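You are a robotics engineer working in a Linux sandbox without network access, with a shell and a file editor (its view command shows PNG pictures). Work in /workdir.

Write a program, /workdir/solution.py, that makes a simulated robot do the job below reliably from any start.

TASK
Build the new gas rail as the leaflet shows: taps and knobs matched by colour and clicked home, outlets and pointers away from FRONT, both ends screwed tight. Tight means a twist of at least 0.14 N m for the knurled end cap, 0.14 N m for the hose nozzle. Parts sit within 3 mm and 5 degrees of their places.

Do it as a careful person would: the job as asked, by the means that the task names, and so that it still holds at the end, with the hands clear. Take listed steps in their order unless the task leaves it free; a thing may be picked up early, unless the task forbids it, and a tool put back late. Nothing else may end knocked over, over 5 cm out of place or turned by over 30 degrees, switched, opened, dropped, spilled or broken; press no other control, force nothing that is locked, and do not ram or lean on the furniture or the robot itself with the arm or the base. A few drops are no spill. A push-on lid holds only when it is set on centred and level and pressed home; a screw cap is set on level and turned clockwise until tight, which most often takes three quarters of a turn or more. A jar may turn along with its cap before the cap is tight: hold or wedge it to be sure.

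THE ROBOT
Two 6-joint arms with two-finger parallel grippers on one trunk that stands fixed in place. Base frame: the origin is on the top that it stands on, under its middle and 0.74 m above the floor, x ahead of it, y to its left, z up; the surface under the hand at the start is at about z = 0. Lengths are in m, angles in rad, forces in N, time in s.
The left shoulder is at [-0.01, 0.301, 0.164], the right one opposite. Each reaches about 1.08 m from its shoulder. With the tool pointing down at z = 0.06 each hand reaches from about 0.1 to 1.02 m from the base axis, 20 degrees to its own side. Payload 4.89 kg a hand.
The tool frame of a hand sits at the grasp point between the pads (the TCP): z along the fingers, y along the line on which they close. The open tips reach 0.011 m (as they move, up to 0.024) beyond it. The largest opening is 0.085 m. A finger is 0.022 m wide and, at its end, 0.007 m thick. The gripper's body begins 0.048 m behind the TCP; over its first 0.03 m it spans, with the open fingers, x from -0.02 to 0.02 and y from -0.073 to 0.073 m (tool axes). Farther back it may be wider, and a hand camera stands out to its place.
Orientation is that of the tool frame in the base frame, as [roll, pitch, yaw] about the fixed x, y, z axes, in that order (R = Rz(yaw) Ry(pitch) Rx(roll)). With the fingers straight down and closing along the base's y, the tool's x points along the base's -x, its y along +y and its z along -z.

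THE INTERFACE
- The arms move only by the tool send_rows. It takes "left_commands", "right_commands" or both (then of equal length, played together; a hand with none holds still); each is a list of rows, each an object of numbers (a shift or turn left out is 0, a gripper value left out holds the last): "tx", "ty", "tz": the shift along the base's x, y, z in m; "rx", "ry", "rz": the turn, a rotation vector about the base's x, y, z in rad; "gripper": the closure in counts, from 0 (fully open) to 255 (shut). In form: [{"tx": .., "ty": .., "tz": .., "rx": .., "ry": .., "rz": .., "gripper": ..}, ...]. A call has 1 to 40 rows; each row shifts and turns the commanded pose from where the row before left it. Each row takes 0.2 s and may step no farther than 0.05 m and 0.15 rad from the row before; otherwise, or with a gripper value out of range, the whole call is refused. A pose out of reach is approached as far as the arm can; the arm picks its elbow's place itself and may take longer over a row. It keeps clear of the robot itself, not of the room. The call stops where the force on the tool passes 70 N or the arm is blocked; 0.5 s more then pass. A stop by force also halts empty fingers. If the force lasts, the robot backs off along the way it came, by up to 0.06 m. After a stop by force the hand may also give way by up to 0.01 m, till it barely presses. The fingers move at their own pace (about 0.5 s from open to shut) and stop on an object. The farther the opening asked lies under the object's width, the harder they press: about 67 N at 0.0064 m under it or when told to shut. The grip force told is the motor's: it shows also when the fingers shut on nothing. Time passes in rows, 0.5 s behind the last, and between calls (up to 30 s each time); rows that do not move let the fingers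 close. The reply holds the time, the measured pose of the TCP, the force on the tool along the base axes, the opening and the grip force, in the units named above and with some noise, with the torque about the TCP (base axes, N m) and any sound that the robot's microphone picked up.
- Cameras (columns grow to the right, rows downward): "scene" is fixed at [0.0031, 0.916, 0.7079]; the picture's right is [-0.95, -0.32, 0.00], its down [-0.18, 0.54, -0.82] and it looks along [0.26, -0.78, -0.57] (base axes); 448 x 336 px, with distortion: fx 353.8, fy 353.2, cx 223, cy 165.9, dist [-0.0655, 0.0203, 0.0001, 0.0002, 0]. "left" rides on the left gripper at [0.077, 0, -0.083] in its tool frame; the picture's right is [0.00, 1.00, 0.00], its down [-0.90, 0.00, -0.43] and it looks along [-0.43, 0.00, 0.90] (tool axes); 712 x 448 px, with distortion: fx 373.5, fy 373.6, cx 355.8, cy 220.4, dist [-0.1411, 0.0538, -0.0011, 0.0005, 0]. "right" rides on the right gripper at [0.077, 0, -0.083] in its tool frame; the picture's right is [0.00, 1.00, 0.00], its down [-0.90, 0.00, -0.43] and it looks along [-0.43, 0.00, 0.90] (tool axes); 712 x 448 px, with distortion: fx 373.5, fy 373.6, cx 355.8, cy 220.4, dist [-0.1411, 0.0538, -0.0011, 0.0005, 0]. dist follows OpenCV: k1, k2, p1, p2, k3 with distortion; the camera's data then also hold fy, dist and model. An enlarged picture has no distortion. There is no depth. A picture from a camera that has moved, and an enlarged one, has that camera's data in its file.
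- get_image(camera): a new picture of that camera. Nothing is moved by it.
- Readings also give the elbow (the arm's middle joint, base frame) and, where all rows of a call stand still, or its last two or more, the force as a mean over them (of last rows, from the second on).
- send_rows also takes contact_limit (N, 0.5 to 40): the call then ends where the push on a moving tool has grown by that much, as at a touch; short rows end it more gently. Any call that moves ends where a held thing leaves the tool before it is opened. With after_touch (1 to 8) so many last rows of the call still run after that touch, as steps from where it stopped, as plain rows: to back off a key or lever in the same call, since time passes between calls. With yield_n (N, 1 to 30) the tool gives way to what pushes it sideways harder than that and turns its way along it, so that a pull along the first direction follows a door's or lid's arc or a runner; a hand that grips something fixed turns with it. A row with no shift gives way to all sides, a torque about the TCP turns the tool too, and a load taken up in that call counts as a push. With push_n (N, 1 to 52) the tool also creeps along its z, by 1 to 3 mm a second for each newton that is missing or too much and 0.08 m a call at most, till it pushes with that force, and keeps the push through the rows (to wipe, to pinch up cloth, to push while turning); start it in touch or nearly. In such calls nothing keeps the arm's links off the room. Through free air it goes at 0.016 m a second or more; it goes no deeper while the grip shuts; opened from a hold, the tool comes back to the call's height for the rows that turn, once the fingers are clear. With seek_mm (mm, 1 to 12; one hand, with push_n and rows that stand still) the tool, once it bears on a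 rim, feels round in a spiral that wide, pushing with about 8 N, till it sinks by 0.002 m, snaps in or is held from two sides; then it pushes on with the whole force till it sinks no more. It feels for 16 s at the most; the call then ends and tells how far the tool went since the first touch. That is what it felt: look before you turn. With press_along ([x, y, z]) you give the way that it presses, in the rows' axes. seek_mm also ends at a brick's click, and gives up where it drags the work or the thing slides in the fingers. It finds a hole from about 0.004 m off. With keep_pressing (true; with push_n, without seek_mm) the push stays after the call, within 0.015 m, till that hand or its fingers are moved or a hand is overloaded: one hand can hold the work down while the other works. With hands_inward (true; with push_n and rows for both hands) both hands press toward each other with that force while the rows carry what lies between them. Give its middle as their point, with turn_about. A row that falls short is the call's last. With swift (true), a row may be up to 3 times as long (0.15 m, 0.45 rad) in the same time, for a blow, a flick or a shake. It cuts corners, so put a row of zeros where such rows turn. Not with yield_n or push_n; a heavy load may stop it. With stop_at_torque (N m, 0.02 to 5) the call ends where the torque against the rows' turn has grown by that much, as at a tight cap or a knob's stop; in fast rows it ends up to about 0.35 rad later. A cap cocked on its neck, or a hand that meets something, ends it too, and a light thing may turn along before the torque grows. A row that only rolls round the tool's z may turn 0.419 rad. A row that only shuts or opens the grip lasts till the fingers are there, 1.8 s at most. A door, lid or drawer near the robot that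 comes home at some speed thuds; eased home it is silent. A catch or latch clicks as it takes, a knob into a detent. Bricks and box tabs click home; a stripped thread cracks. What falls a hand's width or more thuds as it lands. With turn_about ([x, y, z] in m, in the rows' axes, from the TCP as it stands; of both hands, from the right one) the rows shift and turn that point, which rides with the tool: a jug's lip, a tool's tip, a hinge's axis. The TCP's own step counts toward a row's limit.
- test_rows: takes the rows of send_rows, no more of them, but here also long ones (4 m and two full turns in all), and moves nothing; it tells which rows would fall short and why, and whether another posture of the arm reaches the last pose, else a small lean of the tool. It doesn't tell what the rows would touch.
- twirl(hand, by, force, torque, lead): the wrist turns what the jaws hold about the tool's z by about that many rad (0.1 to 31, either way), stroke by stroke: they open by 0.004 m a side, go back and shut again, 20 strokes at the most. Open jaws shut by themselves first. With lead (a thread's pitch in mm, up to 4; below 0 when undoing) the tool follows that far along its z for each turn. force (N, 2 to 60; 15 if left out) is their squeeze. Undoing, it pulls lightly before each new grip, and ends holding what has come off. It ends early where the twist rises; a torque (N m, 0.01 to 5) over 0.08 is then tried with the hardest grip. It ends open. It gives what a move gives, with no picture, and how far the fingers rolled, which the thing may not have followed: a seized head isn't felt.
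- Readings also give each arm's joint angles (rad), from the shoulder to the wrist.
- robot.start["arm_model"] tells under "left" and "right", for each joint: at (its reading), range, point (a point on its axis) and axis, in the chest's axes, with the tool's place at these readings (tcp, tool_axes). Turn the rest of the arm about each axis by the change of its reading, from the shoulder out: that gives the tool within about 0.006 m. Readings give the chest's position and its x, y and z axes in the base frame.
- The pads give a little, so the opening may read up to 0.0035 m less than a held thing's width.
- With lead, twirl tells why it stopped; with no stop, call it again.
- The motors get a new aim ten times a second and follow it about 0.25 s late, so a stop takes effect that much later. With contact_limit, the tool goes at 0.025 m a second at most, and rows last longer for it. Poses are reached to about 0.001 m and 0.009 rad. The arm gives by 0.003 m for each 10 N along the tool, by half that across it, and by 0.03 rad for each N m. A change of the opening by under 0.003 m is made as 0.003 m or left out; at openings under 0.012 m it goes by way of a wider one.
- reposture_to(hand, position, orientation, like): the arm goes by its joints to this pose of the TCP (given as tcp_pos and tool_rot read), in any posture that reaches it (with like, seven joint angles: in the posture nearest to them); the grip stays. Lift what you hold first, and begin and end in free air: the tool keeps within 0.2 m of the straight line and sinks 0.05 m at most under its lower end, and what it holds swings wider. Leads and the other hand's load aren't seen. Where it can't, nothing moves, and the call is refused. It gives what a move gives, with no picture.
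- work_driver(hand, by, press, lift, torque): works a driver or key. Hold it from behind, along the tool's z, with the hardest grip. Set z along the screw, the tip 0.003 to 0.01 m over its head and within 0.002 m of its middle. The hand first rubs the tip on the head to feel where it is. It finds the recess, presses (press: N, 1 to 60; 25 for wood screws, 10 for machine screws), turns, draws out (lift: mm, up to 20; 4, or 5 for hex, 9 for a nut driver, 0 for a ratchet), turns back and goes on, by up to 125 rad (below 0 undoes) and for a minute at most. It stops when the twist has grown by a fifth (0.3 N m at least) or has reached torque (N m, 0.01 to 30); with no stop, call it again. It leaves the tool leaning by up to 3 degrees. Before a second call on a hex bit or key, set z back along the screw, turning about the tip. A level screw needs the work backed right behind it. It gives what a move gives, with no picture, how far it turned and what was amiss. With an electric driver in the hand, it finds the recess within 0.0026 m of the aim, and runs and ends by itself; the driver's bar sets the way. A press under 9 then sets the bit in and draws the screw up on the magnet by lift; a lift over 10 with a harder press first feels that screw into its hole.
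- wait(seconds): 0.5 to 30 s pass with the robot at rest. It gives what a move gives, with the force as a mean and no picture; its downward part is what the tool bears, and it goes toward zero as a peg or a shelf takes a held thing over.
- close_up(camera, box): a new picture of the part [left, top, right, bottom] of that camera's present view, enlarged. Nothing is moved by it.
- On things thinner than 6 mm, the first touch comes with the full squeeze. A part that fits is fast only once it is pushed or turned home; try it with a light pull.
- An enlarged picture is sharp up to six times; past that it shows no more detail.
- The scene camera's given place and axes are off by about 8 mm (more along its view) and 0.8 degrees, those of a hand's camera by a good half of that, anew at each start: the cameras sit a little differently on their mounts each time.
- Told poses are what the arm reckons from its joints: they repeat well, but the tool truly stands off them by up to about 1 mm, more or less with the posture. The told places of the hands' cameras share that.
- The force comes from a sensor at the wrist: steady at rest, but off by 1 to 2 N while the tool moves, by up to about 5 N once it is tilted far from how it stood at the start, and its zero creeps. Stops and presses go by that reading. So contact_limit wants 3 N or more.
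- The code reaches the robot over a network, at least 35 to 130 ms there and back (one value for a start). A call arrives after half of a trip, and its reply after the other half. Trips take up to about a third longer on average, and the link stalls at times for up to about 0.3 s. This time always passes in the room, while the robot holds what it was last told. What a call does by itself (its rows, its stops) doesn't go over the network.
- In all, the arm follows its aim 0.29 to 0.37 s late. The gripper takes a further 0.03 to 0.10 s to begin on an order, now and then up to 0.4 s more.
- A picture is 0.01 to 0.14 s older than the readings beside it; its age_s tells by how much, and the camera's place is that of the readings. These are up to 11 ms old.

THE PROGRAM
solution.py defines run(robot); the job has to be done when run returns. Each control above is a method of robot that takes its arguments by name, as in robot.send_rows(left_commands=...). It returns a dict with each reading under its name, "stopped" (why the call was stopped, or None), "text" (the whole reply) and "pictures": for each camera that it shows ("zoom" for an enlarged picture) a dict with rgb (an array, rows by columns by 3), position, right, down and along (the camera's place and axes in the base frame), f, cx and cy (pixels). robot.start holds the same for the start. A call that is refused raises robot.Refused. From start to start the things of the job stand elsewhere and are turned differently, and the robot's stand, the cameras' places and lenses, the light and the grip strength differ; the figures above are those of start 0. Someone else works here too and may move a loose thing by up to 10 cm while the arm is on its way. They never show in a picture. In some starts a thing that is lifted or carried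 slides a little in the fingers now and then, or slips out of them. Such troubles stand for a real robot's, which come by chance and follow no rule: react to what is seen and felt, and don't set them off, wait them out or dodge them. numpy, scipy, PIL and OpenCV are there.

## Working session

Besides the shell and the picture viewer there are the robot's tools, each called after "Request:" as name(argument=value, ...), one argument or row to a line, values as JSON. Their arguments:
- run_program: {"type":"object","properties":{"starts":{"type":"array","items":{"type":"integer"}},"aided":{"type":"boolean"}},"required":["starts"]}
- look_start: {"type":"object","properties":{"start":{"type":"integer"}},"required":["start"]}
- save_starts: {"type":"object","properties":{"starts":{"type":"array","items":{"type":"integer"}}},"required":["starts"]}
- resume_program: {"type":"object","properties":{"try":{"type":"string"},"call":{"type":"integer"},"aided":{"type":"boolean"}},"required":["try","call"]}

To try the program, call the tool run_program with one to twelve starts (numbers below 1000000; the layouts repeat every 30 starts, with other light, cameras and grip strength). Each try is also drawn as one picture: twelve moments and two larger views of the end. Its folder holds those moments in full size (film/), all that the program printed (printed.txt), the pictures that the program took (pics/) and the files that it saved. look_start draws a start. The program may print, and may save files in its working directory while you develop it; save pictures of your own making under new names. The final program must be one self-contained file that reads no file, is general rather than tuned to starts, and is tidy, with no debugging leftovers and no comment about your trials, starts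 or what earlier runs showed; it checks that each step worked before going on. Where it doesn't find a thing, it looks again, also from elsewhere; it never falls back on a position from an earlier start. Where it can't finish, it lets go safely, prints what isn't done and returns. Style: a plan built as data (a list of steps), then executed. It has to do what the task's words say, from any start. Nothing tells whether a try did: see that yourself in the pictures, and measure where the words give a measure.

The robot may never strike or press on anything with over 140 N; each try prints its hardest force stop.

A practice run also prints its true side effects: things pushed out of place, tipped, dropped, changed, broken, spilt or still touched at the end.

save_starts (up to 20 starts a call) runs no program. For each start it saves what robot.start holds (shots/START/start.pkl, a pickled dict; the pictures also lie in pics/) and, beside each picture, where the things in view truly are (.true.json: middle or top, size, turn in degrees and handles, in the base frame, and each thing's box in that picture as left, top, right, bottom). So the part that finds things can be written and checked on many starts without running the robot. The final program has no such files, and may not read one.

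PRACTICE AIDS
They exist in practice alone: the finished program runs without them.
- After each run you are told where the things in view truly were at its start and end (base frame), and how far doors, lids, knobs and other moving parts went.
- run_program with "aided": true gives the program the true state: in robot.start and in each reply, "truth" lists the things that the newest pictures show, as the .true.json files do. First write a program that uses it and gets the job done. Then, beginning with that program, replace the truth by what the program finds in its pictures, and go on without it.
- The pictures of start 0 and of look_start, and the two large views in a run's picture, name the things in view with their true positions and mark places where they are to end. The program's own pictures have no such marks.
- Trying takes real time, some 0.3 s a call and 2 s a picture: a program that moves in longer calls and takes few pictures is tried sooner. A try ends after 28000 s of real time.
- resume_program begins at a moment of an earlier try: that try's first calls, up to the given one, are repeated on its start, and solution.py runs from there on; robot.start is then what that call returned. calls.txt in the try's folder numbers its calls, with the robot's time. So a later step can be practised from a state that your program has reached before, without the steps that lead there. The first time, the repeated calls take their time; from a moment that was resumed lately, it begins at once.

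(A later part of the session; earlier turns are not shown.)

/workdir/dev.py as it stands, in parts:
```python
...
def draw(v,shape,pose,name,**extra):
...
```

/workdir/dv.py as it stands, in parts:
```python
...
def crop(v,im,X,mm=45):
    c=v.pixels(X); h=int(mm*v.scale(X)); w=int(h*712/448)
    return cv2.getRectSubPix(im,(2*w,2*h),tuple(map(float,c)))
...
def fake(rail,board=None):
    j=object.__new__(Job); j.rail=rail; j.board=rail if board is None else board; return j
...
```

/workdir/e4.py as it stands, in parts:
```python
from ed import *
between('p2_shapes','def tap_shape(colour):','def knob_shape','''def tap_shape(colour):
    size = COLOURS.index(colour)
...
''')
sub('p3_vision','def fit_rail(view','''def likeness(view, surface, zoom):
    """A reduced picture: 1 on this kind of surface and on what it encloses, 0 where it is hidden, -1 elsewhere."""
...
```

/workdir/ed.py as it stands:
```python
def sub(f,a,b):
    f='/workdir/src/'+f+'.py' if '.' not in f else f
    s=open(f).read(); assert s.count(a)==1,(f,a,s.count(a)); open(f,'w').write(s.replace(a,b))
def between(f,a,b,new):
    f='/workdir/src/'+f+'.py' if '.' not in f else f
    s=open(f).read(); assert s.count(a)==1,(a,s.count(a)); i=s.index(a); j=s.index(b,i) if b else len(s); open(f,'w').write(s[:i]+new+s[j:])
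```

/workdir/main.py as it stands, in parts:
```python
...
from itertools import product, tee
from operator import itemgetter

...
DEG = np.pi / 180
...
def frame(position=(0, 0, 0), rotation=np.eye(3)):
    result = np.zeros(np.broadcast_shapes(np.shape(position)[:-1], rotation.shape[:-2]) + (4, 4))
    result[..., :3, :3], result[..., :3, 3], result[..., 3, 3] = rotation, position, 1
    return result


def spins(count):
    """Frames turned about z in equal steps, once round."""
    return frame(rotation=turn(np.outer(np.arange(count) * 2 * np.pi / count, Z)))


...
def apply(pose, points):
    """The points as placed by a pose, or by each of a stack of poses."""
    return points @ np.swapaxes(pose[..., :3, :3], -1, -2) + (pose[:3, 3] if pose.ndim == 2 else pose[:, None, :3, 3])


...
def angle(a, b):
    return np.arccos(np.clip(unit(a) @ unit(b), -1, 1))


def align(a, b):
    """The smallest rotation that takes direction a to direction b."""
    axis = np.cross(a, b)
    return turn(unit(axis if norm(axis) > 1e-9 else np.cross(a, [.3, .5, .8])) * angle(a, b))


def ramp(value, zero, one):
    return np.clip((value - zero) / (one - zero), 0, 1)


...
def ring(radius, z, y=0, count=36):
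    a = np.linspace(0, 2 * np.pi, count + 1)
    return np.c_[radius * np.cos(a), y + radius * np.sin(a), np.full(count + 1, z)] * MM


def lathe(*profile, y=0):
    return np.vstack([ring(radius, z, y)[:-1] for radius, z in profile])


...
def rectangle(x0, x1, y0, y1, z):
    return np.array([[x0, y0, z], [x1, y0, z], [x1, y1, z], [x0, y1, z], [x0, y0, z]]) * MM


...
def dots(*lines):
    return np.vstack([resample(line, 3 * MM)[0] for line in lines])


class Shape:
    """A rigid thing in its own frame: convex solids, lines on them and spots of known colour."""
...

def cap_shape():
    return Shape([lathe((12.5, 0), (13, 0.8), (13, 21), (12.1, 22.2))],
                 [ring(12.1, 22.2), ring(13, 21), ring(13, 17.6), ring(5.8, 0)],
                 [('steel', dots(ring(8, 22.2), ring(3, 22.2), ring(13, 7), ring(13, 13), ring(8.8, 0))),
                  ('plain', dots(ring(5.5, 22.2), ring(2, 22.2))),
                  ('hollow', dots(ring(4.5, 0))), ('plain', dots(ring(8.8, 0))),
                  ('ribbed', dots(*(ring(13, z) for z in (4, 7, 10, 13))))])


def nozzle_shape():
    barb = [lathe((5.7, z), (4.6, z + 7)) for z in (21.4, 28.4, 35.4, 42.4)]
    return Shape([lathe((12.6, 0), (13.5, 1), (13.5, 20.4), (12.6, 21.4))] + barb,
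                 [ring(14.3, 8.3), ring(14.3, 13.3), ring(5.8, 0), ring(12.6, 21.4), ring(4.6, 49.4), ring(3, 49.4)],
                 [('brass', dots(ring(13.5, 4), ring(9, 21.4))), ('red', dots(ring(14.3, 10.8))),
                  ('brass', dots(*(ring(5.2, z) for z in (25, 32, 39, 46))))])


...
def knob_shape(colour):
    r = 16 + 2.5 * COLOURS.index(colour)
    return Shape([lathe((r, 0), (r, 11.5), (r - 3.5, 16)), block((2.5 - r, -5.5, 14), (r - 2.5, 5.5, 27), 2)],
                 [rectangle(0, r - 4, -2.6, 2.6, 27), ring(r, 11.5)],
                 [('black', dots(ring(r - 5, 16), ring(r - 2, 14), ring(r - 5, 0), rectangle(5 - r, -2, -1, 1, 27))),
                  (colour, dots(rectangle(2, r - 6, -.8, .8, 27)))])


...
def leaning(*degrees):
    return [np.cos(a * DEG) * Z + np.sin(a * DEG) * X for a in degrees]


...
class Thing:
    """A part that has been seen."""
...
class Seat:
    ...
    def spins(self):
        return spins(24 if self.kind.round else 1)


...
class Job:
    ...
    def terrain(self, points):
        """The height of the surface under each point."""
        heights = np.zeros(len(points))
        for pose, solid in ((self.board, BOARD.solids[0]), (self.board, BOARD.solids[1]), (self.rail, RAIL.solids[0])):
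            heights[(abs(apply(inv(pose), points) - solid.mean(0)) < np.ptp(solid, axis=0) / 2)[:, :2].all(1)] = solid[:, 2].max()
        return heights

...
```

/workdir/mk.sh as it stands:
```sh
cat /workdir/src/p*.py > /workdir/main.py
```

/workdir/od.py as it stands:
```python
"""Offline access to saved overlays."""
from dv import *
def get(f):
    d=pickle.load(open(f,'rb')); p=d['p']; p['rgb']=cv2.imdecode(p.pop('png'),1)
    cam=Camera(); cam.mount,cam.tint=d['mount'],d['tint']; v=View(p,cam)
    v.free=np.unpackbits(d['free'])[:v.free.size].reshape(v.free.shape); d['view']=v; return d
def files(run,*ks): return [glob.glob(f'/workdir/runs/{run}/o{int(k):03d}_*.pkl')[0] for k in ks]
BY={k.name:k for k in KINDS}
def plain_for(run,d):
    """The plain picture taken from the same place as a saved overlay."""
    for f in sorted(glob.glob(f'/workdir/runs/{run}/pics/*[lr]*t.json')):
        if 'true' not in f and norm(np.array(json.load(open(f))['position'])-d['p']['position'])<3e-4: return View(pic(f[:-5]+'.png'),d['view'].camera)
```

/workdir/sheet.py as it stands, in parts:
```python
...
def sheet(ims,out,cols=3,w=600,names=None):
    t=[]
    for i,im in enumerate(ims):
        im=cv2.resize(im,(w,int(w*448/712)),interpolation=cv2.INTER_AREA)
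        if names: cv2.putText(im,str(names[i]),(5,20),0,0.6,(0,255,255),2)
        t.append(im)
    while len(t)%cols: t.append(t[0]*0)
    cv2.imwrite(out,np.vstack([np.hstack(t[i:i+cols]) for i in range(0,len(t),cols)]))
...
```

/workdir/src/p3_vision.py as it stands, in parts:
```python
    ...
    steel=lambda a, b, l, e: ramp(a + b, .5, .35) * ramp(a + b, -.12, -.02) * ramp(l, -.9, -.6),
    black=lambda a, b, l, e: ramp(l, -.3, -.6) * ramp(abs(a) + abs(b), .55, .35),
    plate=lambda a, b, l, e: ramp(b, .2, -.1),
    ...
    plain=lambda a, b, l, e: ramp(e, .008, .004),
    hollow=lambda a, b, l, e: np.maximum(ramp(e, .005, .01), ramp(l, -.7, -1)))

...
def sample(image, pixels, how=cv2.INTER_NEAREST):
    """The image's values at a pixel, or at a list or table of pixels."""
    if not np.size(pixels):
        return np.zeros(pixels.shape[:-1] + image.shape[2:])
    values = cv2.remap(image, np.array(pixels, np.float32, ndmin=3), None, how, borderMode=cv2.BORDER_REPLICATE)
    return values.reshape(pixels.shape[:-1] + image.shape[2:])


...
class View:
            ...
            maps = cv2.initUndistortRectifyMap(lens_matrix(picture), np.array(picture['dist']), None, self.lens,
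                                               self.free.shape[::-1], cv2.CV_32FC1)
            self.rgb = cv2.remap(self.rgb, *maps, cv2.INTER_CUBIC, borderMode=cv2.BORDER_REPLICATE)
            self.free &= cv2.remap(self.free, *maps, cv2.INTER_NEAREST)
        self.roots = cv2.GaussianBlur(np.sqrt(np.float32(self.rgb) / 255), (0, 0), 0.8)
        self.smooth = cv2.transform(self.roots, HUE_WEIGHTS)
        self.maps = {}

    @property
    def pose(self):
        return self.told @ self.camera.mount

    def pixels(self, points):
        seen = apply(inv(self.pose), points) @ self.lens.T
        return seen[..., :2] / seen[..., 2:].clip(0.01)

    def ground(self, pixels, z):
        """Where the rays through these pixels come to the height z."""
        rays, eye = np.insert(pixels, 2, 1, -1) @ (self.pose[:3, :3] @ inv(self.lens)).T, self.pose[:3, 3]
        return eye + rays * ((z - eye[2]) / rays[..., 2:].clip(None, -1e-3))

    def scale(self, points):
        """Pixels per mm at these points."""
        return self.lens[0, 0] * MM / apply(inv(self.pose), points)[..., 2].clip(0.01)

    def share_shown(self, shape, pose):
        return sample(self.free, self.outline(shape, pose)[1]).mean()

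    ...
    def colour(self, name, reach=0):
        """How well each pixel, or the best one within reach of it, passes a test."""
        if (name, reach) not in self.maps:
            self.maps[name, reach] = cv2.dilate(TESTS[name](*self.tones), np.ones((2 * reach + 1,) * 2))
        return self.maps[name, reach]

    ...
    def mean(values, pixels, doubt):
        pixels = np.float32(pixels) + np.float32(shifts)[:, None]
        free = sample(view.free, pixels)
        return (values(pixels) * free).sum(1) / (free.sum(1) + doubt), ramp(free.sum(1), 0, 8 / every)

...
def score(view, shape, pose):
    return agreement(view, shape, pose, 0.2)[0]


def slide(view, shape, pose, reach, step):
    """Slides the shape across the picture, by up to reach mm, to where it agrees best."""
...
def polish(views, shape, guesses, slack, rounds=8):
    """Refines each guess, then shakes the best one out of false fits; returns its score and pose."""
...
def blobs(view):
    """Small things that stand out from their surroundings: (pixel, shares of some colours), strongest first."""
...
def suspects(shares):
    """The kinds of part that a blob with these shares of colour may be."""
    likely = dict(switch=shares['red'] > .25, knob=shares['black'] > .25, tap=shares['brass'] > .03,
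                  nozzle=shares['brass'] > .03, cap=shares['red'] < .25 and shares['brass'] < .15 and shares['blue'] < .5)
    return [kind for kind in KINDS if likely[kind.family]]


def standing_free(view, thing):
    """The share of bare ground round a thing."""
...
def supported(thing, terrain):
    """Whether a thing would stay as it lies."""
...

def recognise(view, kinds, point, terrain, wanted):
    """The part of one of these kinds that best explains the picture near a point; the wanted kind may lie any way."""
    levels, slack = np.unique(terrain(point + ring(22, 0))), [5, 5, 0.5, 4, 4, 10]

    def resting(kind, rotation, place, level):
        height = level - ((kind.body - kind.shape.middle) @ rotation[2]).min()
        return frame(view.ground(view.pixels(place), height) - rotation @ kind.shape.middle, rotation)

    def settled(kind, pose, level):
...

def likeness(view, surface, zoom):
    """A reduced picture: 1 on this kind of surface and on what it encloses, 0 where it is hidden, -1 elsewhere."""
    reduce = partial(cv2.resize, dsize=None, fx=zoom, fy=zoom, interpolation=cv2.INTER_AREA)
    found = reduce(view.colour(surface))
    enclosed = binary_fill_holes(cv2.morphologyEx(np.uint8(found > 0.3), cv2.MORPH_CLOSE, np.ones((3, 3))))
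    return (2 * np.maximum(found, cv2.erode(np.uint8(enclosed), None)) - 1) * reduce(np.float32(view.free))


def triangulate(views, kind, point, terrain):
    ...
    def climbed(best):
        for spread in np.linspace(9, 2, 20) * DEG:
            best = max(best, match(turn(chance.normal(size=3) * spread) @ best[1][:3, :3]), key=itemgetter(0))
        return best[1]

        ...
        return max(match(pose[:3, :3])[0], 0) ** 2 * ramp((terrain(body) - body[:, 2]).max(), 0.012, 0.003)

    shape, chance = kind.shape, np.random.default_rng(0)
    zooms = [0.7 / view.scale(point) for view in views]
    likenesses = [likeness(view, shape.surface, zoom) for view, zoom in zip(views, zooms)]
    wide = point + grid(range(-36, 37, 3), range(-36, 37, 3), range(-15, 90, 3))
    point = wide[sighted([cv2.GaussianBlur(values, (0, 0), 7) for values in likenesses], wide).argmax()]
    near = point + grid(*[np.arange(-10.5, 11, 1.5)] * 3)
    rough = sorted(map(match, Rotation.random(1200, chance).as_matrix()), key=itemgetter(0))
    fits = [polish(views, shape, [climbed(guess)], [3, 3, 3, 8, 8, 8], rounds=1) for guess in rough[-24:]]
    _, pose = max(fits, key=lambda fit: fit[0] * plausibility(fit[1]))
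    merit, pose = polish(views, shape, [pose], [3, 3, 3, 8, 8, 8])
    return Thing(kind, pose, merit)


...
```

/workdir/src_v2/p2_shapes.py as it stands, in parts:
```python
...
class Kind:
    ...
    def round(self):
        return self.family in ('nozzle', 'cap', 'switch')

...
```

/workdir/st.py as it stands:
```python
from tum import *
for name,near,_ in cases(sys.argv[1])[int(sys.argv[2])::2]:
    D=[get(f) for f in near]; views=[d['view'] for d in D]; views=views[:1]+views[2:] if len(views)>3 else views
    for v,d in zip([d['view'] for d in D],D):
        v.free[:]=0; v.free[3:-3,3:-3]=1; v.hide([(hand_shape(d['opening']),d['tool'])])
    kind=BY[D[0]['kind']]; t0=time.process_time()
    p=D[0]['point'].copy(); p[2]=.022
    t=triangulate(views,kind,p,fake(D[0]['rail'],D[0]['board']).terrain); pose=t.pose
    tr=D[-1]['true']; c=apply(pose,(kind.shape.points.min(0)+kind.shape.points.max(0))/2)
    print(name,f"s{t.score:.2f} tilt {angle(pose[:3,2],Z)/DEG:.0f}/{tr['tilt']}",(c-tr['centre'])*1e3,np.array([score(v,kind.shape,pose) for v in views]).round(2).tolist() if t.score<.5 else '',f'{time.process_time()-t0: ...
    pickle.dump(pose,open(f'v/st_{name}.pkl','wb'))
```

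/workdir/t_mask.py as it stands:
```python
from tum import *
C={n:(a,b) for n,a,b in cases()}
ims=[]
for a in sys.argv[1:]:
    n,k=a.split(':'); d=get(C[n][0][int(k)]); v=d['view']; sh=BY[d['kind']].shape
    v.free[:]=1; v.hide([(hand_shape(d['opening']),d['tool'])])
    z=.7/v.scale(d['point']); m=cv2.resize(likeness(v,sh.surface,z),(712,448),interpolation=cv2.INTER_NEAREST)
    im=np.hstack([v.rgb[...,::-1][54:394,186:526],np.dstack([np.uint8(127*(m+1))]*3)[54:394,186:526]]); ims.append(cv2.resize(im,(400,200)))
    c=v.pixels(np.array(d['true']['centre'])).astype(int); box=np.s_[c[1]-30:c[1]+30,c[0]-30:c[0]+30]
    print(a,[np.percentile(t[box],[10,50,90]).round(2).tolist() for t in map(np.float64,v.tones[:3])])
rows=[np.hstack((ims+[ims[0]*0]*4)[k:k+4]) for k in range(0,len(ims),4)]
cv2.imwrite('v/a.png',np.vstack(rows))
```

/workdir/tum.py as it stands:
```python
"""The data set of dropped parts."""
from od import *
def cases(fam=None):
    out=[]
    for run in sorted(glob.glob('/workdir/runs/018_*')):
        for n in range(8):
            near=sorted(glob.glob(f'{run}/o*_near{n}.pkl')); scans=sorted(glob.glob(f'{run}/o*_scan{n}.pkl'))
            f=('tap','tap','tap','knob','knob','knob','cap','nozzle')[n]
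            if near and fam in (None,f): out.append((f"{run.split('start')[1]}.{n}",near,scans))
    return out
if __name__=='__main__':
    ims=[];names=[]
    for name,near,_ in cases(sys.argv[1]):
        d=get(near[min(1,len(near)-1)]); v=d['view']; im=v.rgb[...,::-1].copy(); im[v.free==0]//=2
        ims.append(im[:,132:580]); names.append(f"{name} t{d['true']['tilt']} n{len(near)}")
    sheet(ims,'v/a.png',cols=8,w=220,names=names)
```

View /workdir/v/a.png

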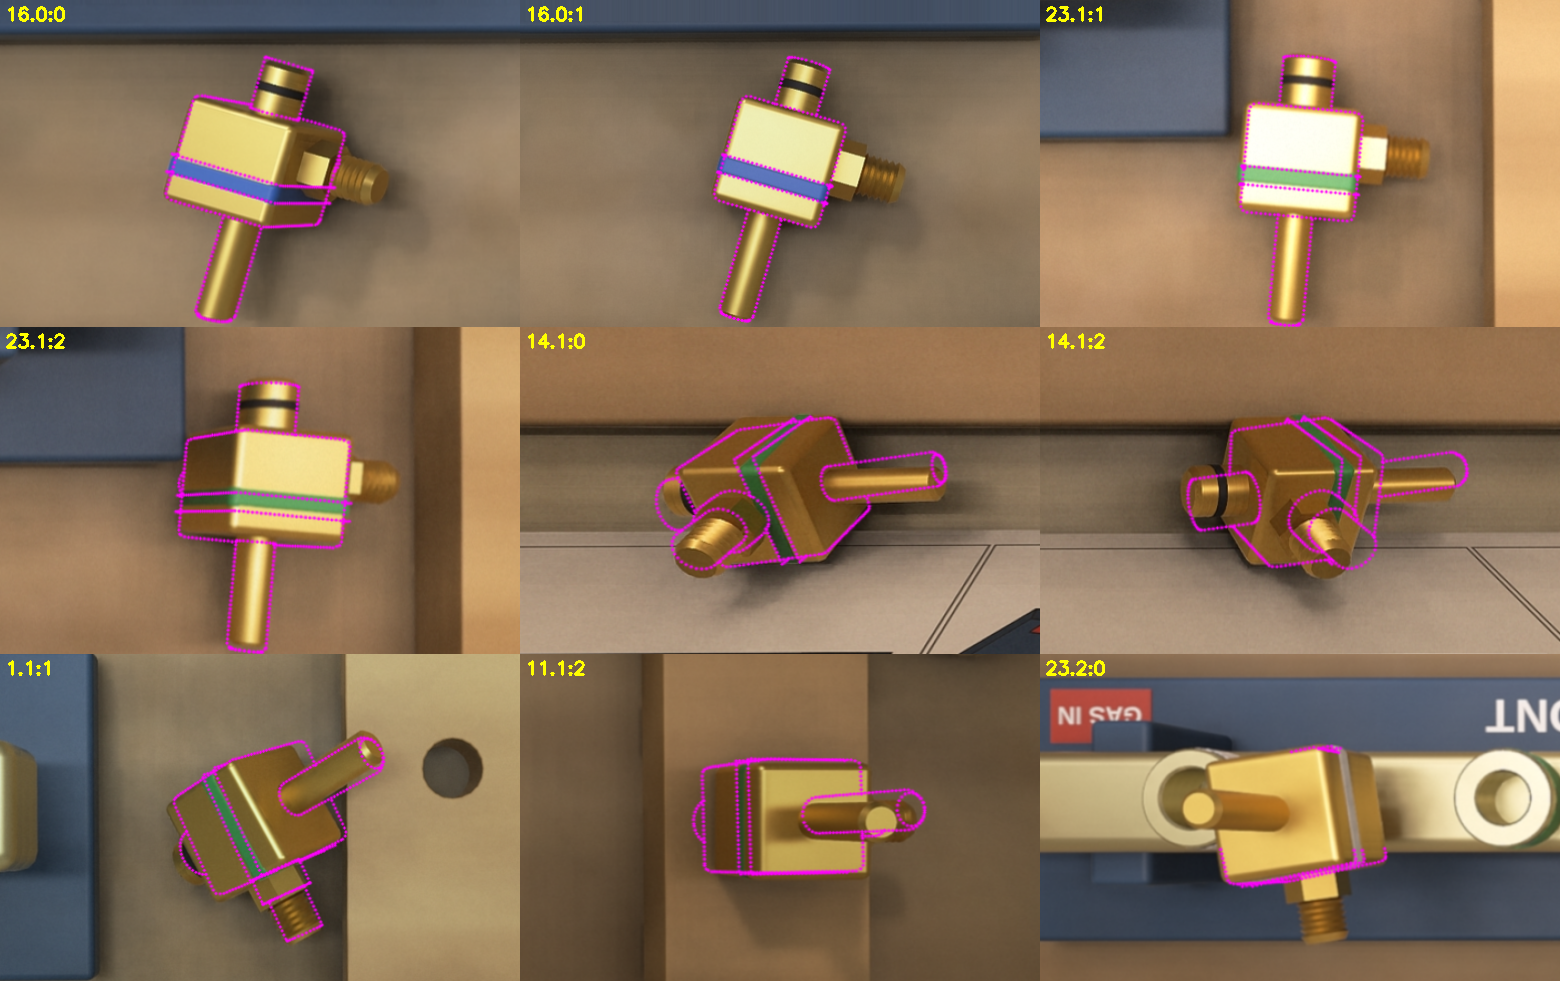

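```bash
cd /workdir && sed -i 's/C\[n\]\[0\]\[int(k)\]/C[n][0][min(int(k),len(C[n][0])-1)]/; s/^    print(a.*$//' t_mask.py && python t_mask.py 1.5:0 11.4:0 12.3:3 14.4:0 23.5:0 1.4:2 11.3:0 14.3:2 6.5:0 8.3:3 8.5:0 16.4:3 1.6:0 12.6:0 16.6:2 8.6:3 && echo ok
```

```text
ok
```

View /workdir/v/a.png

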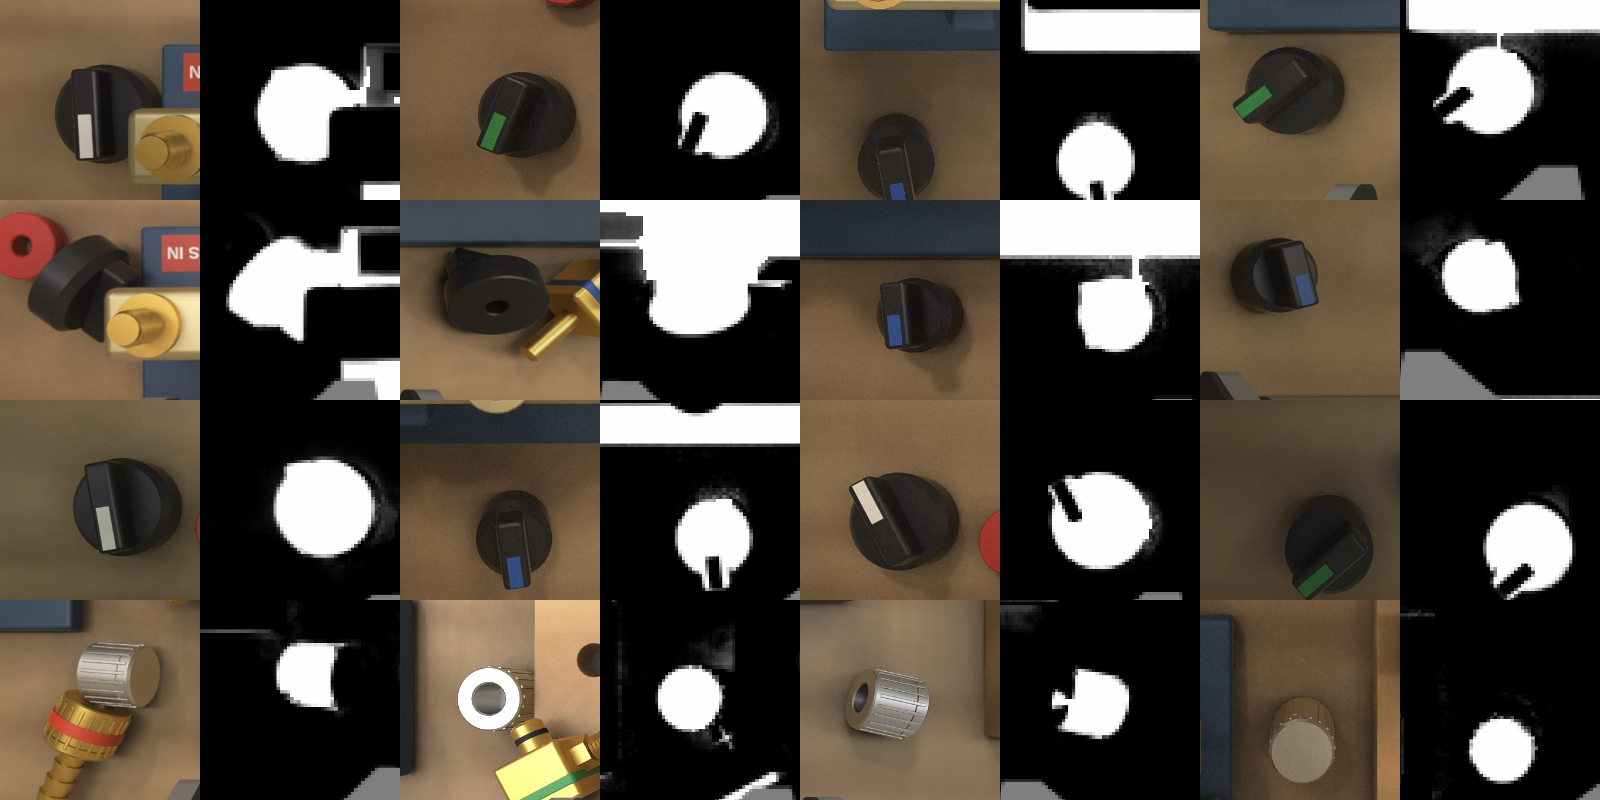

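```bash
cd /workdir && cat > e5.py <<'EOF'
from ed import *
sub('p3_vision','ramp(l, -.3, -.6) * ramp(abs(a) + abs(b), .55, .35),','ramp(l, -.3, -.6) * ramp(a + b, .55, .35) * ramp(a + b, -.15, -.05),')
sub('p2_shapes','[rectangle(0, r - 4, -2.6, 2.6, 27), ring(r, 11.5)],','[rectangle(0, r - 4, -2.6, 2.6, 27), ring(r, 11.5), ring(r, 0), ring(4.5, 0)],')
between('p2_shapes','''    @property
    def tumbles(self):''','''    @property
    def steady''','')
between('p3_vision','def recognise(view','def likeness','''def recognise(view, ways, point, terrain):
    """The part that best explains the picture near a point; each way is a kind and its own direction that is up."""
    levels, slack = np.unique(terrain(point + ring(22, 0))), [5, 5, 0.5, 4, 4, 10]

    def resting(kind, rotation, place, level):
        height = level - ((kind.body - kind.shape.middle) @ rotation[2]).min()
        return frame(view.ground(view.pixels(place), height) - rotation @ kind.shape.middle, rotation)

    def settled(kind, pose, level):
        rotation = align(pose[:3, 2], Z) @ pose[:3, :3] if angle(pose[:3, 2], Z) < 9 * DEG else pose[:3, :3]
        return resting(kind, rotation, apply(pose, kind.shape.middle), level)

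    def sketch(kind, up):
        rotations = spins(1 if kind.round and abs(up[2]) > 0.99 else 24)[:, :3, :3] @ align(up, Z)
        slid = [slide(view, kind.shape, resting(kind, rotation, point, levels.mean()), 18, 2) for rotation in rotations]
        slid.sort(key=itemgetter(0), reverse=True)
        return slid[0][0], kind, up, [pose for _, pose in slid[:4]]

    def fits(kind, up, guesses):
        rough = polish([view], kind.shape, guesses, slack, rounds=3)[1]
        for level in levels:
            pose = polish([view], kind.shape, [settled(kind, rough, level)], slack, rounds=2)[1]
            thing = Thing(kind, settled(kind, pose, level))
            likely = (1 if up is kind.rests[0] else 0.85) * (1 if supported(thing, terrain) else 0.6)
            shown = ramp(view.share_shown(kind.shape, thing.pose), 0.3, 0.8)
            thing.score = score(view, kind.shape, thing.pose) * standing_free(view, thing) * likely * shown
            yield thing

    sketches = sorted((sketch(*way) for way in ways), key=itemgetter(0))
    things = [thing for merit, *way in sketches[-4:] if merit > max(0.1, 0.6 * sketches[-1][0]) for thing in fits(*way)]
    return max(things, key=attrgetter('score'), default=None)


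''')
sub('p0_head','import itemgetter','import attrgetter, itemgetter')
sub('p3_vision','cv2.MORPH_CLOSE, np.ones((3, 3))))','cv2.MORPH_CLOSE, np.ones((5, 5))))')
sub('p3_vision','''    rough = sorted(map(match, Rotation.random(1200, chance).as_matrix()), key=itemgetter(0))
    fits = [polish(views, shape, [climbed(guess)], [3, 3, 3, 8, 8, 8], rounds=1) for guess in rough[-24:]]
''','''    rough = sorted(map(match, Rotation.random(1200, chance).as_matrix()), key=itemgetter(0))
    single = [recognise(view, [(kind, up) for up in leaning(*range(0, 181, 15))], point, terrain) for view in views]
    guesses = [*map(climbed, rough[-24:]), *(thing.pose for thing in single if thing)]
    fits = [polish(views, shape, [guess], [3, 3, 3, 8, 8, 8], rounds=1) for guess in guesses]
''')
EOF
python e5.py; sh mk.sh; sed -i "s/v.hide(\[(hand_shape(d\['opening'\]),d\['tool'\])\])/v.hide([(hand_shape(d['opening']),d['tool'])]+([(MANIFOLD,d['rail'])] if d['true']['centre'][2]<.07 else []))/" st.py; for f in knob cap nozzle; do python st.py $f 0 > v/o0.txt & python st.py $f 1 > v/o1.txt; wait; echo $f; cat v/o0.txt v/o1.txt; done
```

```text
knob
1.3 s0.52 tilt 126/126 [-0.2  0.4 -0.9]  14.1s
1.5 s0.72 tilt 2/0 [0.3 0.7 0.3]  15.2s
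11.4 s0.77 tilt 0/0 [0.4 0.1 0.8]  13.9s
12.3 s0.77 tilt 1/0 [ 0.7 -0.6  1.2]  12.6s
12.5 s0.76 tilt 19/19 [ 0.4 -1.   1. ]  14.9s
14.4 s0.68 tilt 1/0 [ 1.4 -1.4  1.3]  13.5s
16.3 s0.79 tilt 1/0 [0.9 1.2 0.5]  12.7s
16.5 s0.82 tilt 1/0 [0.8 0.4 0.4]  13.7s
18.4 s0.79 tilt 1/0 [0.6 0.8 0.1]  15.2s
23.3 s0.74 tilt 0/0 [ 1.  -0.   0.7]  12.9s
23.5 s0.45 tilt 90/90 [ 1.4  1.5 -1.1] [0.52, 0.28, 0.54] 14.6s
4.4 s0.67 tilt 1/0 [ 1.   1.4 -0.5]  12.8s
6.3 s0.76 tilt 1/0 [ 0.8 -0.2  0.8]  12.2s
6.5 s0.76 tilt 1/0 [-0.1  0.8  0.7]  13.9s
8.4 s0.68 tilt 132/132 [ 1.5 -0.3  0.5]  12.4s
1.4 s0.29 tilt 151/132 [-1.8  2.8 -4.7] [0.3, 0.28, 0.3] 13.2s
11.3 s0.68 tilt 1/0 [-0.1  0.1  1.1]  13.1s
11.5 s0.76 tilt 0/0 [ 1.  -0.6  1. ]  13.7s
12.4 s0.71 tilt 133/132 [ 0.5 -1.5 -0. ]  13.6s
14.3 s0.74 tilt 2/0 [ 1.2 -1.6  1. ]  13.1s
14.5 s0.63 tilt 137/137 [ 0.9 -1.3  0. ]  13.6s
16.4 s0.80 tilt 1/0 [1.2 1.  0.7]  13.5s
18.3 s0.77 tilt 1/0 [0.  0.2 0.2]  12.4s
18.5 s0.78 tilt 1/0 [0.4 0.5 0.6]  15.0s
23.4 s0.79 tilt 1/0 [1.6 1.7 0.1]  13.9s
4.3 s0.73 tilt 1/0 [ 1.2  1.5 -0.1]  12.8s
4.5 s0.75 tilt 1/0 [ 1.4  0.9 -0.3]  14.1s
6.4 s0.73 tilt 1/0 [0.2 0.3 0.9]  13.5s
8.3 s0.78 tilt 1/0 [ 1.6 -0.7  1. ]  12.3s
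8.5 s0.78 tilt 1/0 [ 1.3 -1.   1.5]  13.5s
cap
1.6 s0.42 tilt 87/87 [ 0.7  0.2 -0.6] [0.6, 0.27, 0.38] 12.1s
12.6 s0.25 tilt 136/180 [ 1.5 -1.5  5.3] [0.12, 0.57, 0.06] 12.0s
16.6 s0.56 tilt 87/87 [ 1.1  0.8 -0.6]  11.5s
6.6 s0.48 tilt 178/180 [ 2.5  0.3 -0.8] [0.51, 0.56, 0.39] 11.2s
11.6 s0.42 tilt 2/180 [1.4 0.7 0.3] [0.4, 0.38, 0.49] 11.2s
14.6 s0.61 tilt 2/0 [ 3.  -0.7 -0.1]  11.1s
23.6 s0.27 tilt 117/180 [ 1.3 -2.9  5.5] [0.08, 0.61, 0.12] 12.6s
8.6 s0.61 tilt 0/0 [ 1.3 -0.5 -0.2]  11.0s
nozzle
11.7 s0.53 tilt 88/87 [-0.6 -0.8 -0. ]  17.8s
16.7 s0.15 tilt 163/80 [-22.5  25.8   7.9] [0.02, 0.04, 0.37] 17.0s
23.7 s0.60 tilt 90/90 [ 0.7  0.6 -0.5]  17.9s
14.7 s0.61 tilt 82/82 [ 1.4  0.4 -0. ]  16.6s
18.7 s0.59 tilt 85/86 [ 0.2  0.7 -0.2]  16.1s
4.7 s0.47 tilt 77/79 [-1.   0.8 -0.6] [0.44, 0.61, 0.34] 17.4s
```

```bash
cd /workdir && cat > t_cap.py <<'EOF'
from tum import *
ims=[];names=[]
for name,near,_ in cases('cap'):
    out=[]
    for f in near:
        d=get(f); v=d['view']; T=fake(d['rail'],d['board']).terrain; p=np.array(d['true']['centre'])
        r=[recognise(v,[(CAP,up)],p,T) for up in CAP.rests]
        out.append('/'.join(f'{t.score:.2f}' if t else '-' for t in r))
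        if d['true']['tilt']>170:
            t=r[2]; im=draw(v,CAP.shape,t.pose) if t else v.rgb[...,::-1].copy(); ims.append(crop(v,im,p,22)); names.append(name+' '+out[-1])
    print(name,d['true']['tilt'],'  '.join(out))
sheet(ims,'v/a.png',cols=4,w=400,names=names)
EOF
python t_cap.py
```

```text
1.6 87 0.09/0.35/0.09  0.10/0.27/0.06  0.10/0.30/0.12  0.10/0.26/0.09
11.6 180 0.33/0.20/0.53  0.34/0.08/0.24  0.44/0.17/0.24
12.6 180 0.25/0.14/0.13  0.30/0.20/0.53  0.34/0.10/0.22  0.37/0.14/0.26
14.6 0 0.63/0.06/0.06  0.51/0.08/0.10  0.60/0.09/0.08
16.6 87 0.16/0.40/0.13  0.09/0.36/0.07  0.16/0.41/0.12  0.10/0.42/0.13
23.6 180 0.25/0.16/0.34  0.30/0.15/0.42  0.08/0.00/0.07  0.30/0.12/0.28
6.6 180 0.36/0.12/0.49  0.31/0.13/0.43  0.20/0.21/0.18
8.6 0 0.55/0.06/0.13  0.56/0.11/0.20  0.62/0.06/0.11
```

View /workdir/v/a.png

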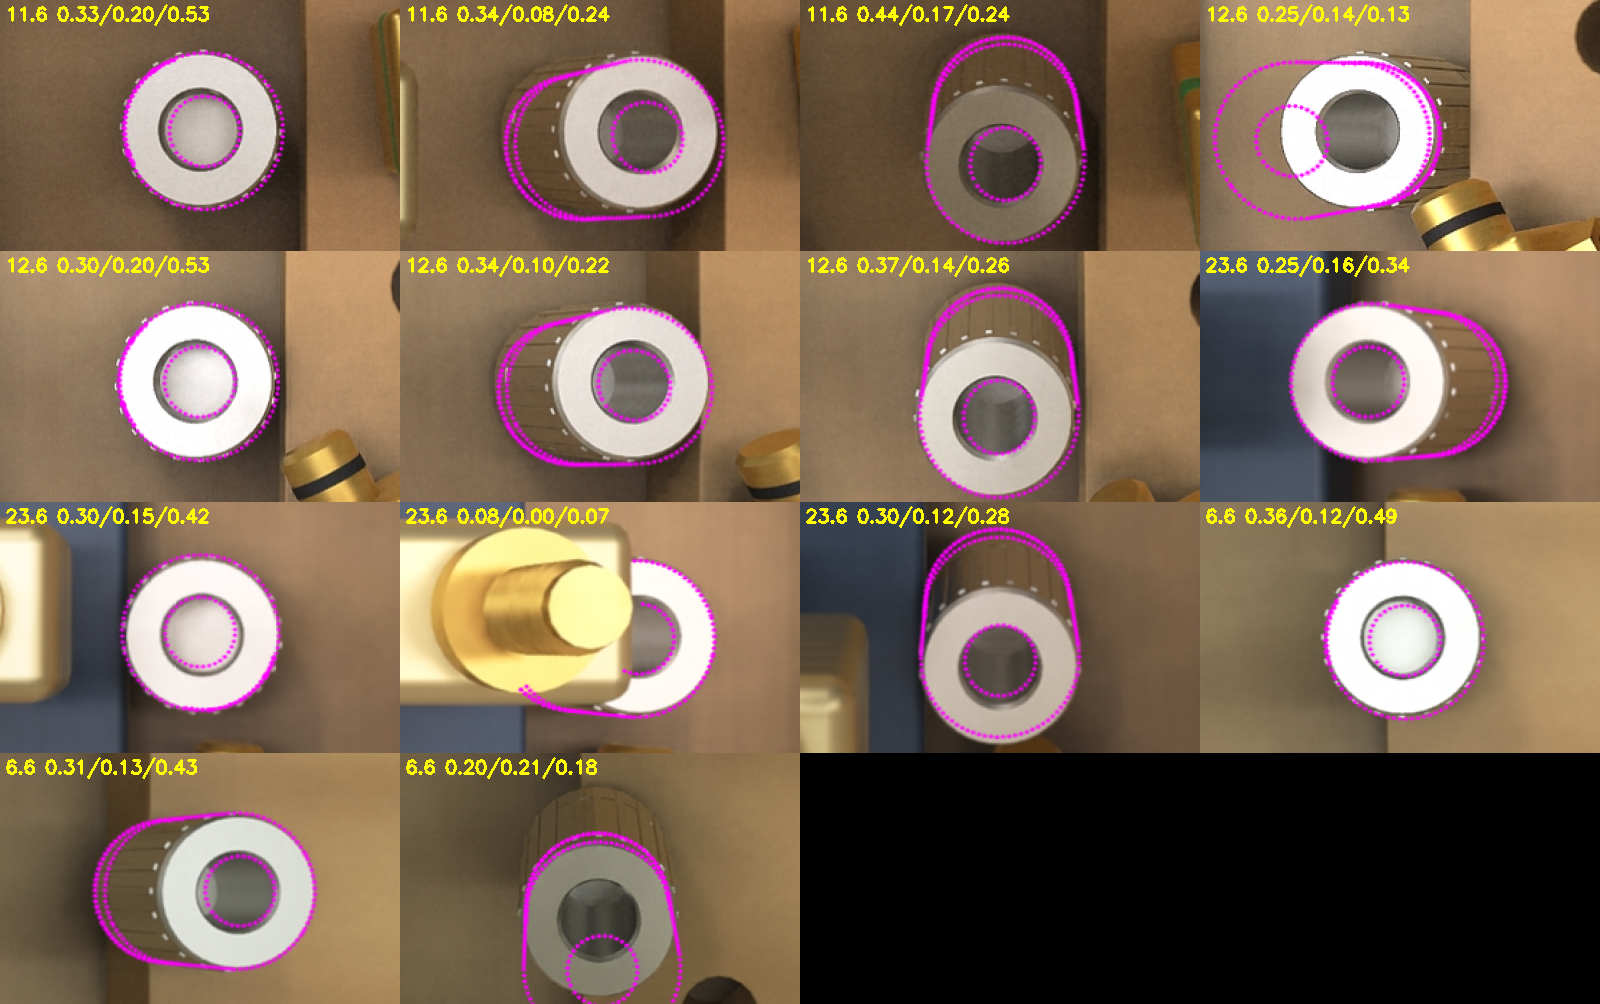

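```bash
cd /workdir && cat t_id.py; python - <<'EOF'
from ed import *
between('p2_shapes','def cap_shape():','def nozzle_shape','''def cap_shape():
    return Shape([lathe((12.3, 0), (13, 0.8), (13, 21), (12.1, 22.2))],
                 [ring(12.1, 22.2), ring(13, 21), ring(13, 17.6), ring(12.3, 0), ring(6.7, 0)],
                 [('steel', dots(ring(8, 22.2), ring(3, 22.2), ring(13, 7), ring(13, 13), ring(9.5, 0))),
                  ('plain', dots(ring(6.7, 22.2))), ('hollow', dots(ring(6.7, 0))), ('plain', dots(ring(9.5, 0))),
                  ('ribbed', dots(*(ring(13, z) for z in (4, 7, 10, 13))))])


''')
sub('p3_vision','hollow=lambda a, b, l, e: np.maximum(ramp(e, .005, .01), ramp(l, -.7, -1))','hollow=lambda a, b, l, e: ramp(e, .003, .007)')
EOF
sh mk.sh; python t_cap.py
```

```text
from od import *
ims=[];names=[]
for f in sorted(sum((glob.glob(f'runs/{a}*/o*_id.pkl') for a in sys.argv[2:]),[])):
    d=get(f); v=d['view']
    if sys.argv[1]!='all' and not any(sys.argv[1] in k for k in d['kinds']): continue
    T=min(d['truth'] or [dict(centre=[9,9,9],name='')],key=lambda t:norm(np.array(t['centre'])-d['point'])); true=norm(np.array(T['centre'])-d['point'])<.03
    t0=time.time(); blue=float(sample(cv2.GaussianBlur(v.colour('blue'),(0,0),8*v.scale(d['point'])),v.pixels(d['point'])))
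    t=recognise(v,[BY[k] for k in d['kinds']],d['point'],fake(d['rail'],d['board']).terrain,BY.get(d.get('wanted')) or [k for k in KINDS if sys.argv[1] in k.name+'all'][0])
    if t and (t.score>.15 or (d['score'] or 0)>.3):
        print(f[5:-7],f"was {d['kind']} {d['score']:.2f} now {t.kind.name} {t.score:.2f} tilt {angle(t.pose[:3,2],Z)/DEG:.0f}",*([T['name'][:12],T['tilt'],(np.array(T['centre'])-t.middle)*1e3] if true else ['JUNK']),f'{time.time()-t0:.1f}s blue {blue:.2f}',flush=True) if (t.score<.45 or not true) else 0
        if t.score<.45: ims.append(crop(v,draw(v,t.kind.shape,t.pose),t.middle,30)); names.append(f[14:-7]+f' {t.score:.2f}')
if ims: sheet(ims[:30],'v/a.png',cols=5,w=320,names=names)
1.6 87 0.09/0.37/0.09  0.04/0.16/0.06  0.11/0.34/0.10  0.11/0.31/0.11
11.6 180 0.19/0.16/0.57  0.29/0.11/0.46  0.17/0.15/0.50
12.6 180 0.15/0.14/0.43  0.18/0.20/0.55  0.28/0.16/0.50  0.27/0.13/0.45
14.6 0 0.63/0.06/0.06  0.50/0.08/0.08  0.60/0.09/0.13
16.6 87 0.14/0.47/0.11  0.12/0.37/0.07  0.16/0.47/0.09  0.10/0.44/0.10
23.6 180 0.14/0.19/0.43  0.18/0.10/0.52  0.06/0.00/0.14  0.17/0.11/0.47
6.6 180 0.20/0.10/0.56  0.18/0.10/0.53  0.18/0.14/0.51
8.6 0 0.55/0.07/0.06  0.56/0.11/0.11  0.62/0.08/0.09
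```

```bash
cd /workdir && cat > t_sc.py <<'EOF'
from tum import *
for name,near,scans in cases():
    out=[];bad=0
    for f in scans:
        d=get(f); v=d['view']; kind=BY[d['kind']]; c=np.array(get(near[0])['true']['centre'])
        s=kind.shape.surface
        B=blobs(v); dist=[norm(p-v.pixels(c))/v.scale(c) for p,_ in B]; i=int(np.argmin(dist))
        ok=dist[i]<25 and kind in suspects(B[i][1])
        sc=v.scale(v.ground(v.lens[:2,2],.02)); share=cv2.GaussianBlur(v.colour(s)*v.free,(0,0),10*sc)
        pk=np.argwhere((share==cv2.dilate(share,np.ones((int(40*sc),)*2)))&(share>.12))[:,::-1]
        def bench(p):
            x,y,_=apply(inv(d['board']),v.ground(p,.022)); return x<.19 and -.41<y<.475 and v.ground(p,.022)[0]>.02 and angle(v.pose[:3,3]-v.ground(p,.022),Z)<35*DEG
        others=[np.array(t['centre']) for t in d['truth'] if 'centre' in t and max(t['size'])<.07 and norm(np.array(t['centre'])-c)>.008]
        pk=[p for p in pk if bench(p) and (norm(p-v.pixels(c))<20*sc or all(norm(p-v.pixels(o))>22*sc for o in others))]
        pk.sort(key=lambda p:-sample(share,p)); r=[k for k,p in enumerate(pk) if norm(p-v.pixels(c))<30*sc]
        out.append(f"blob {dist[i]:.0f}{'' if ok else ' MISS'} peak {r[0] if r else 'MISS'}/{len(pk)} {[round(float(sample(share,p)),2) for p in pk[:3]]} ang{angle(v.pose[:3,3]-c,Z)/DEG:.0f}")
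        bad+=(not ok) or not r or r[0]>0
    if bad and kind is not CAP: print(name,kind.name,' | '.join(out))
    elif bad and 'MISS peak' in ' '.join(out): print(name,kind.name,' | '.join(out))
EOF
python t_sc.py
```

```text
1.3 blue knob blob 13 peak 0/2 [0.81, 0.14] ang5 | blob 10 peak 1/7 [0.82, 0.58, 0.27] ang25
1.4 green knob blob 18 peak 0/4 [0.88, 0.27, 0.26] ang6 | blob 16 peak 2/7 [0.81, 0.58, 0.4] ang25Traceback (most recent call last):
  File "/workdir/t_sc.py", line 13, in <module>
    others=[np.array(t['centre']) for t in d['truth'] if 'centre' in t and max(t['size'])<.07 and norm(np.array(t['centre'])-c)>.008]
                                                                               ~^^^^^^^^
KeyError: 'size'
```

```bash
cd /workdir && sed -i "s/max(t\['size'\])<.07/max(t.get('size',[1]))<.07/" t_sc.py && python t_sc.py
```

```text
1.3 blue knob blob 13 peak 0/2 [0.81, 0.14] ang5 | blob 10 peak 1/7 [0.82, 0.58, 0.27] ang25
1.4 green knob blob 18 peak 0/4 [0.88, 0.27, 0.26] ang6 | blob 16 peak 2/7 [0.81, 0.58, 0.4] ang25
1.5 white knob blob 15 MISS peak 1/4 [0.51, 0.41, 0.35] ang7 | blob 17 peak 0/7 [0.62, 0.48, 0.28] ang12
11.2 white tap blob 24 peak 0/2 [0.67, 0.13] ang19 | blob 26 MISS peak 0/2 [0.66, 0.19] ang29
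11.7 hose nozzle blob 62 MISS peak 0/1 [0.49] ang14 | blob 18 peak MISS/3 [0.15, 0.15, 0.14] ang33
12.0 blue tap blob 67 MISS peak 0/1 [0.58] ang14 | blob 65 MISS peak 0/1 [0.55] ang33
14.1 green tap blob 60 MISS peak 0/3 [0.84, 0.19, 0.15] ang17 | blob 41 MISS peak 0/2 [0.25, 0.19] ang36
14.3 blue knob blob 3 peak 0/9 [0.61, 0.49, 0.48] ang3 | blob 7 peak 2/8 [1.0, 1.0, 0.67] ang23
14.4 green knob blob 14 peak 0/8 [0.68, 0.4, 0.39] ang2 | blob 11 peak 310/314 [1.0, 1.0, 1.0] ang22
14.5 white knob blob 18 peak 1/7 [0.98, 0.9, 0.52] ang8 | blob 19 peak 2/6 [1.0, 1.0, 0.89] ang16
16.5 white knob blob 10 peak 1/9 [0.88, 0.76, 0.48] ang8 | blob 10 peak 0/7 [0.76, 0.54, 0.51] ang6
16.7 hose nozzle blob 14 peak 0/5 [0.52, 0.19, 0.14] ang6 | blob 48 MISS peak MISS/0 [] ang28
18.0 blue tap blob 9 peak 0/1 [0.57] ang13 | blob 34 MISS peak MISS/0 [] ang33
18.3 blue knob blob 3 peak 1/10 [0.89, 0.52, 0.32] ang0 | blob 9 peak 0/7 [0.68, 0.47, 0.45] ang23
18.4 green knob blob 85 MISS peak MISS/7 [0.25, 0.22, 0.21] ang9 | blob 96 MISS peak 0/8 [0.38, 0.25, 0.23] ang19
18.5 white knob blob 68 MISS peak 3/9 [0.45, 0.42, 0.26] ang9 | blob 16 peak 2/8 [0.52, 0.49, 0.46] ang19
23.2 white tap blob 92 MISS peak 0/2 [0.27, 0.24] ang8 | blob 22 peak 0/1 [0.61] ang21
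23.3 blue knob blob 3 peak 0/6 [0.52, 0.46, 0.34] ang1 | blob 8 peak 71/78 [1.0, 1.0, 1.0] ang22
23.4 green knob blob 6 peak 2/11 [1.0, 0.85, 0.82] ang9
23.5 white knob blob 45 MISS peak 0/9 [0.86, 0.49, 0.48] ang7 | blob 44 MISS peak 2/10 [1.0, 0.85, 0.82] ang13
4.2 white tap blob 101 MISS peak 0/2 [0.33, 0.15] ang8 | blob 4 peak 0/1 [0.74] ang20
4.3 blue knob blob 3 peak 1/8 [0.58, 0.55, 0.42] ang1 | blob 5 peak 0/8 [0.66, 0.57, 0.48] ang21
4.4 green knob blob 7 peak 1/4 [0.68, 0.67, 0.23] ang8 | blob 6 peak 0/6 [0.8, 0.42, 0.4] ang13
6.2 white tap blob 92 MISS peak 0/1 [0.24] ang8 | blob 12 peak 0/1 [0.6] ang22
6.4 green knob blob 6 peak 1/7 [0.44, 0.41, 0.4] ang8 | blob 9 peak 0/5 [0.84, 0.55, 0.43] ang12
8.5 white knob blob 11 peak 1/8 [0.83, 0.76, 0.48] ang8 | blob 12 peak 0/7 [0.72, 0.51, 0.46] ang1
```

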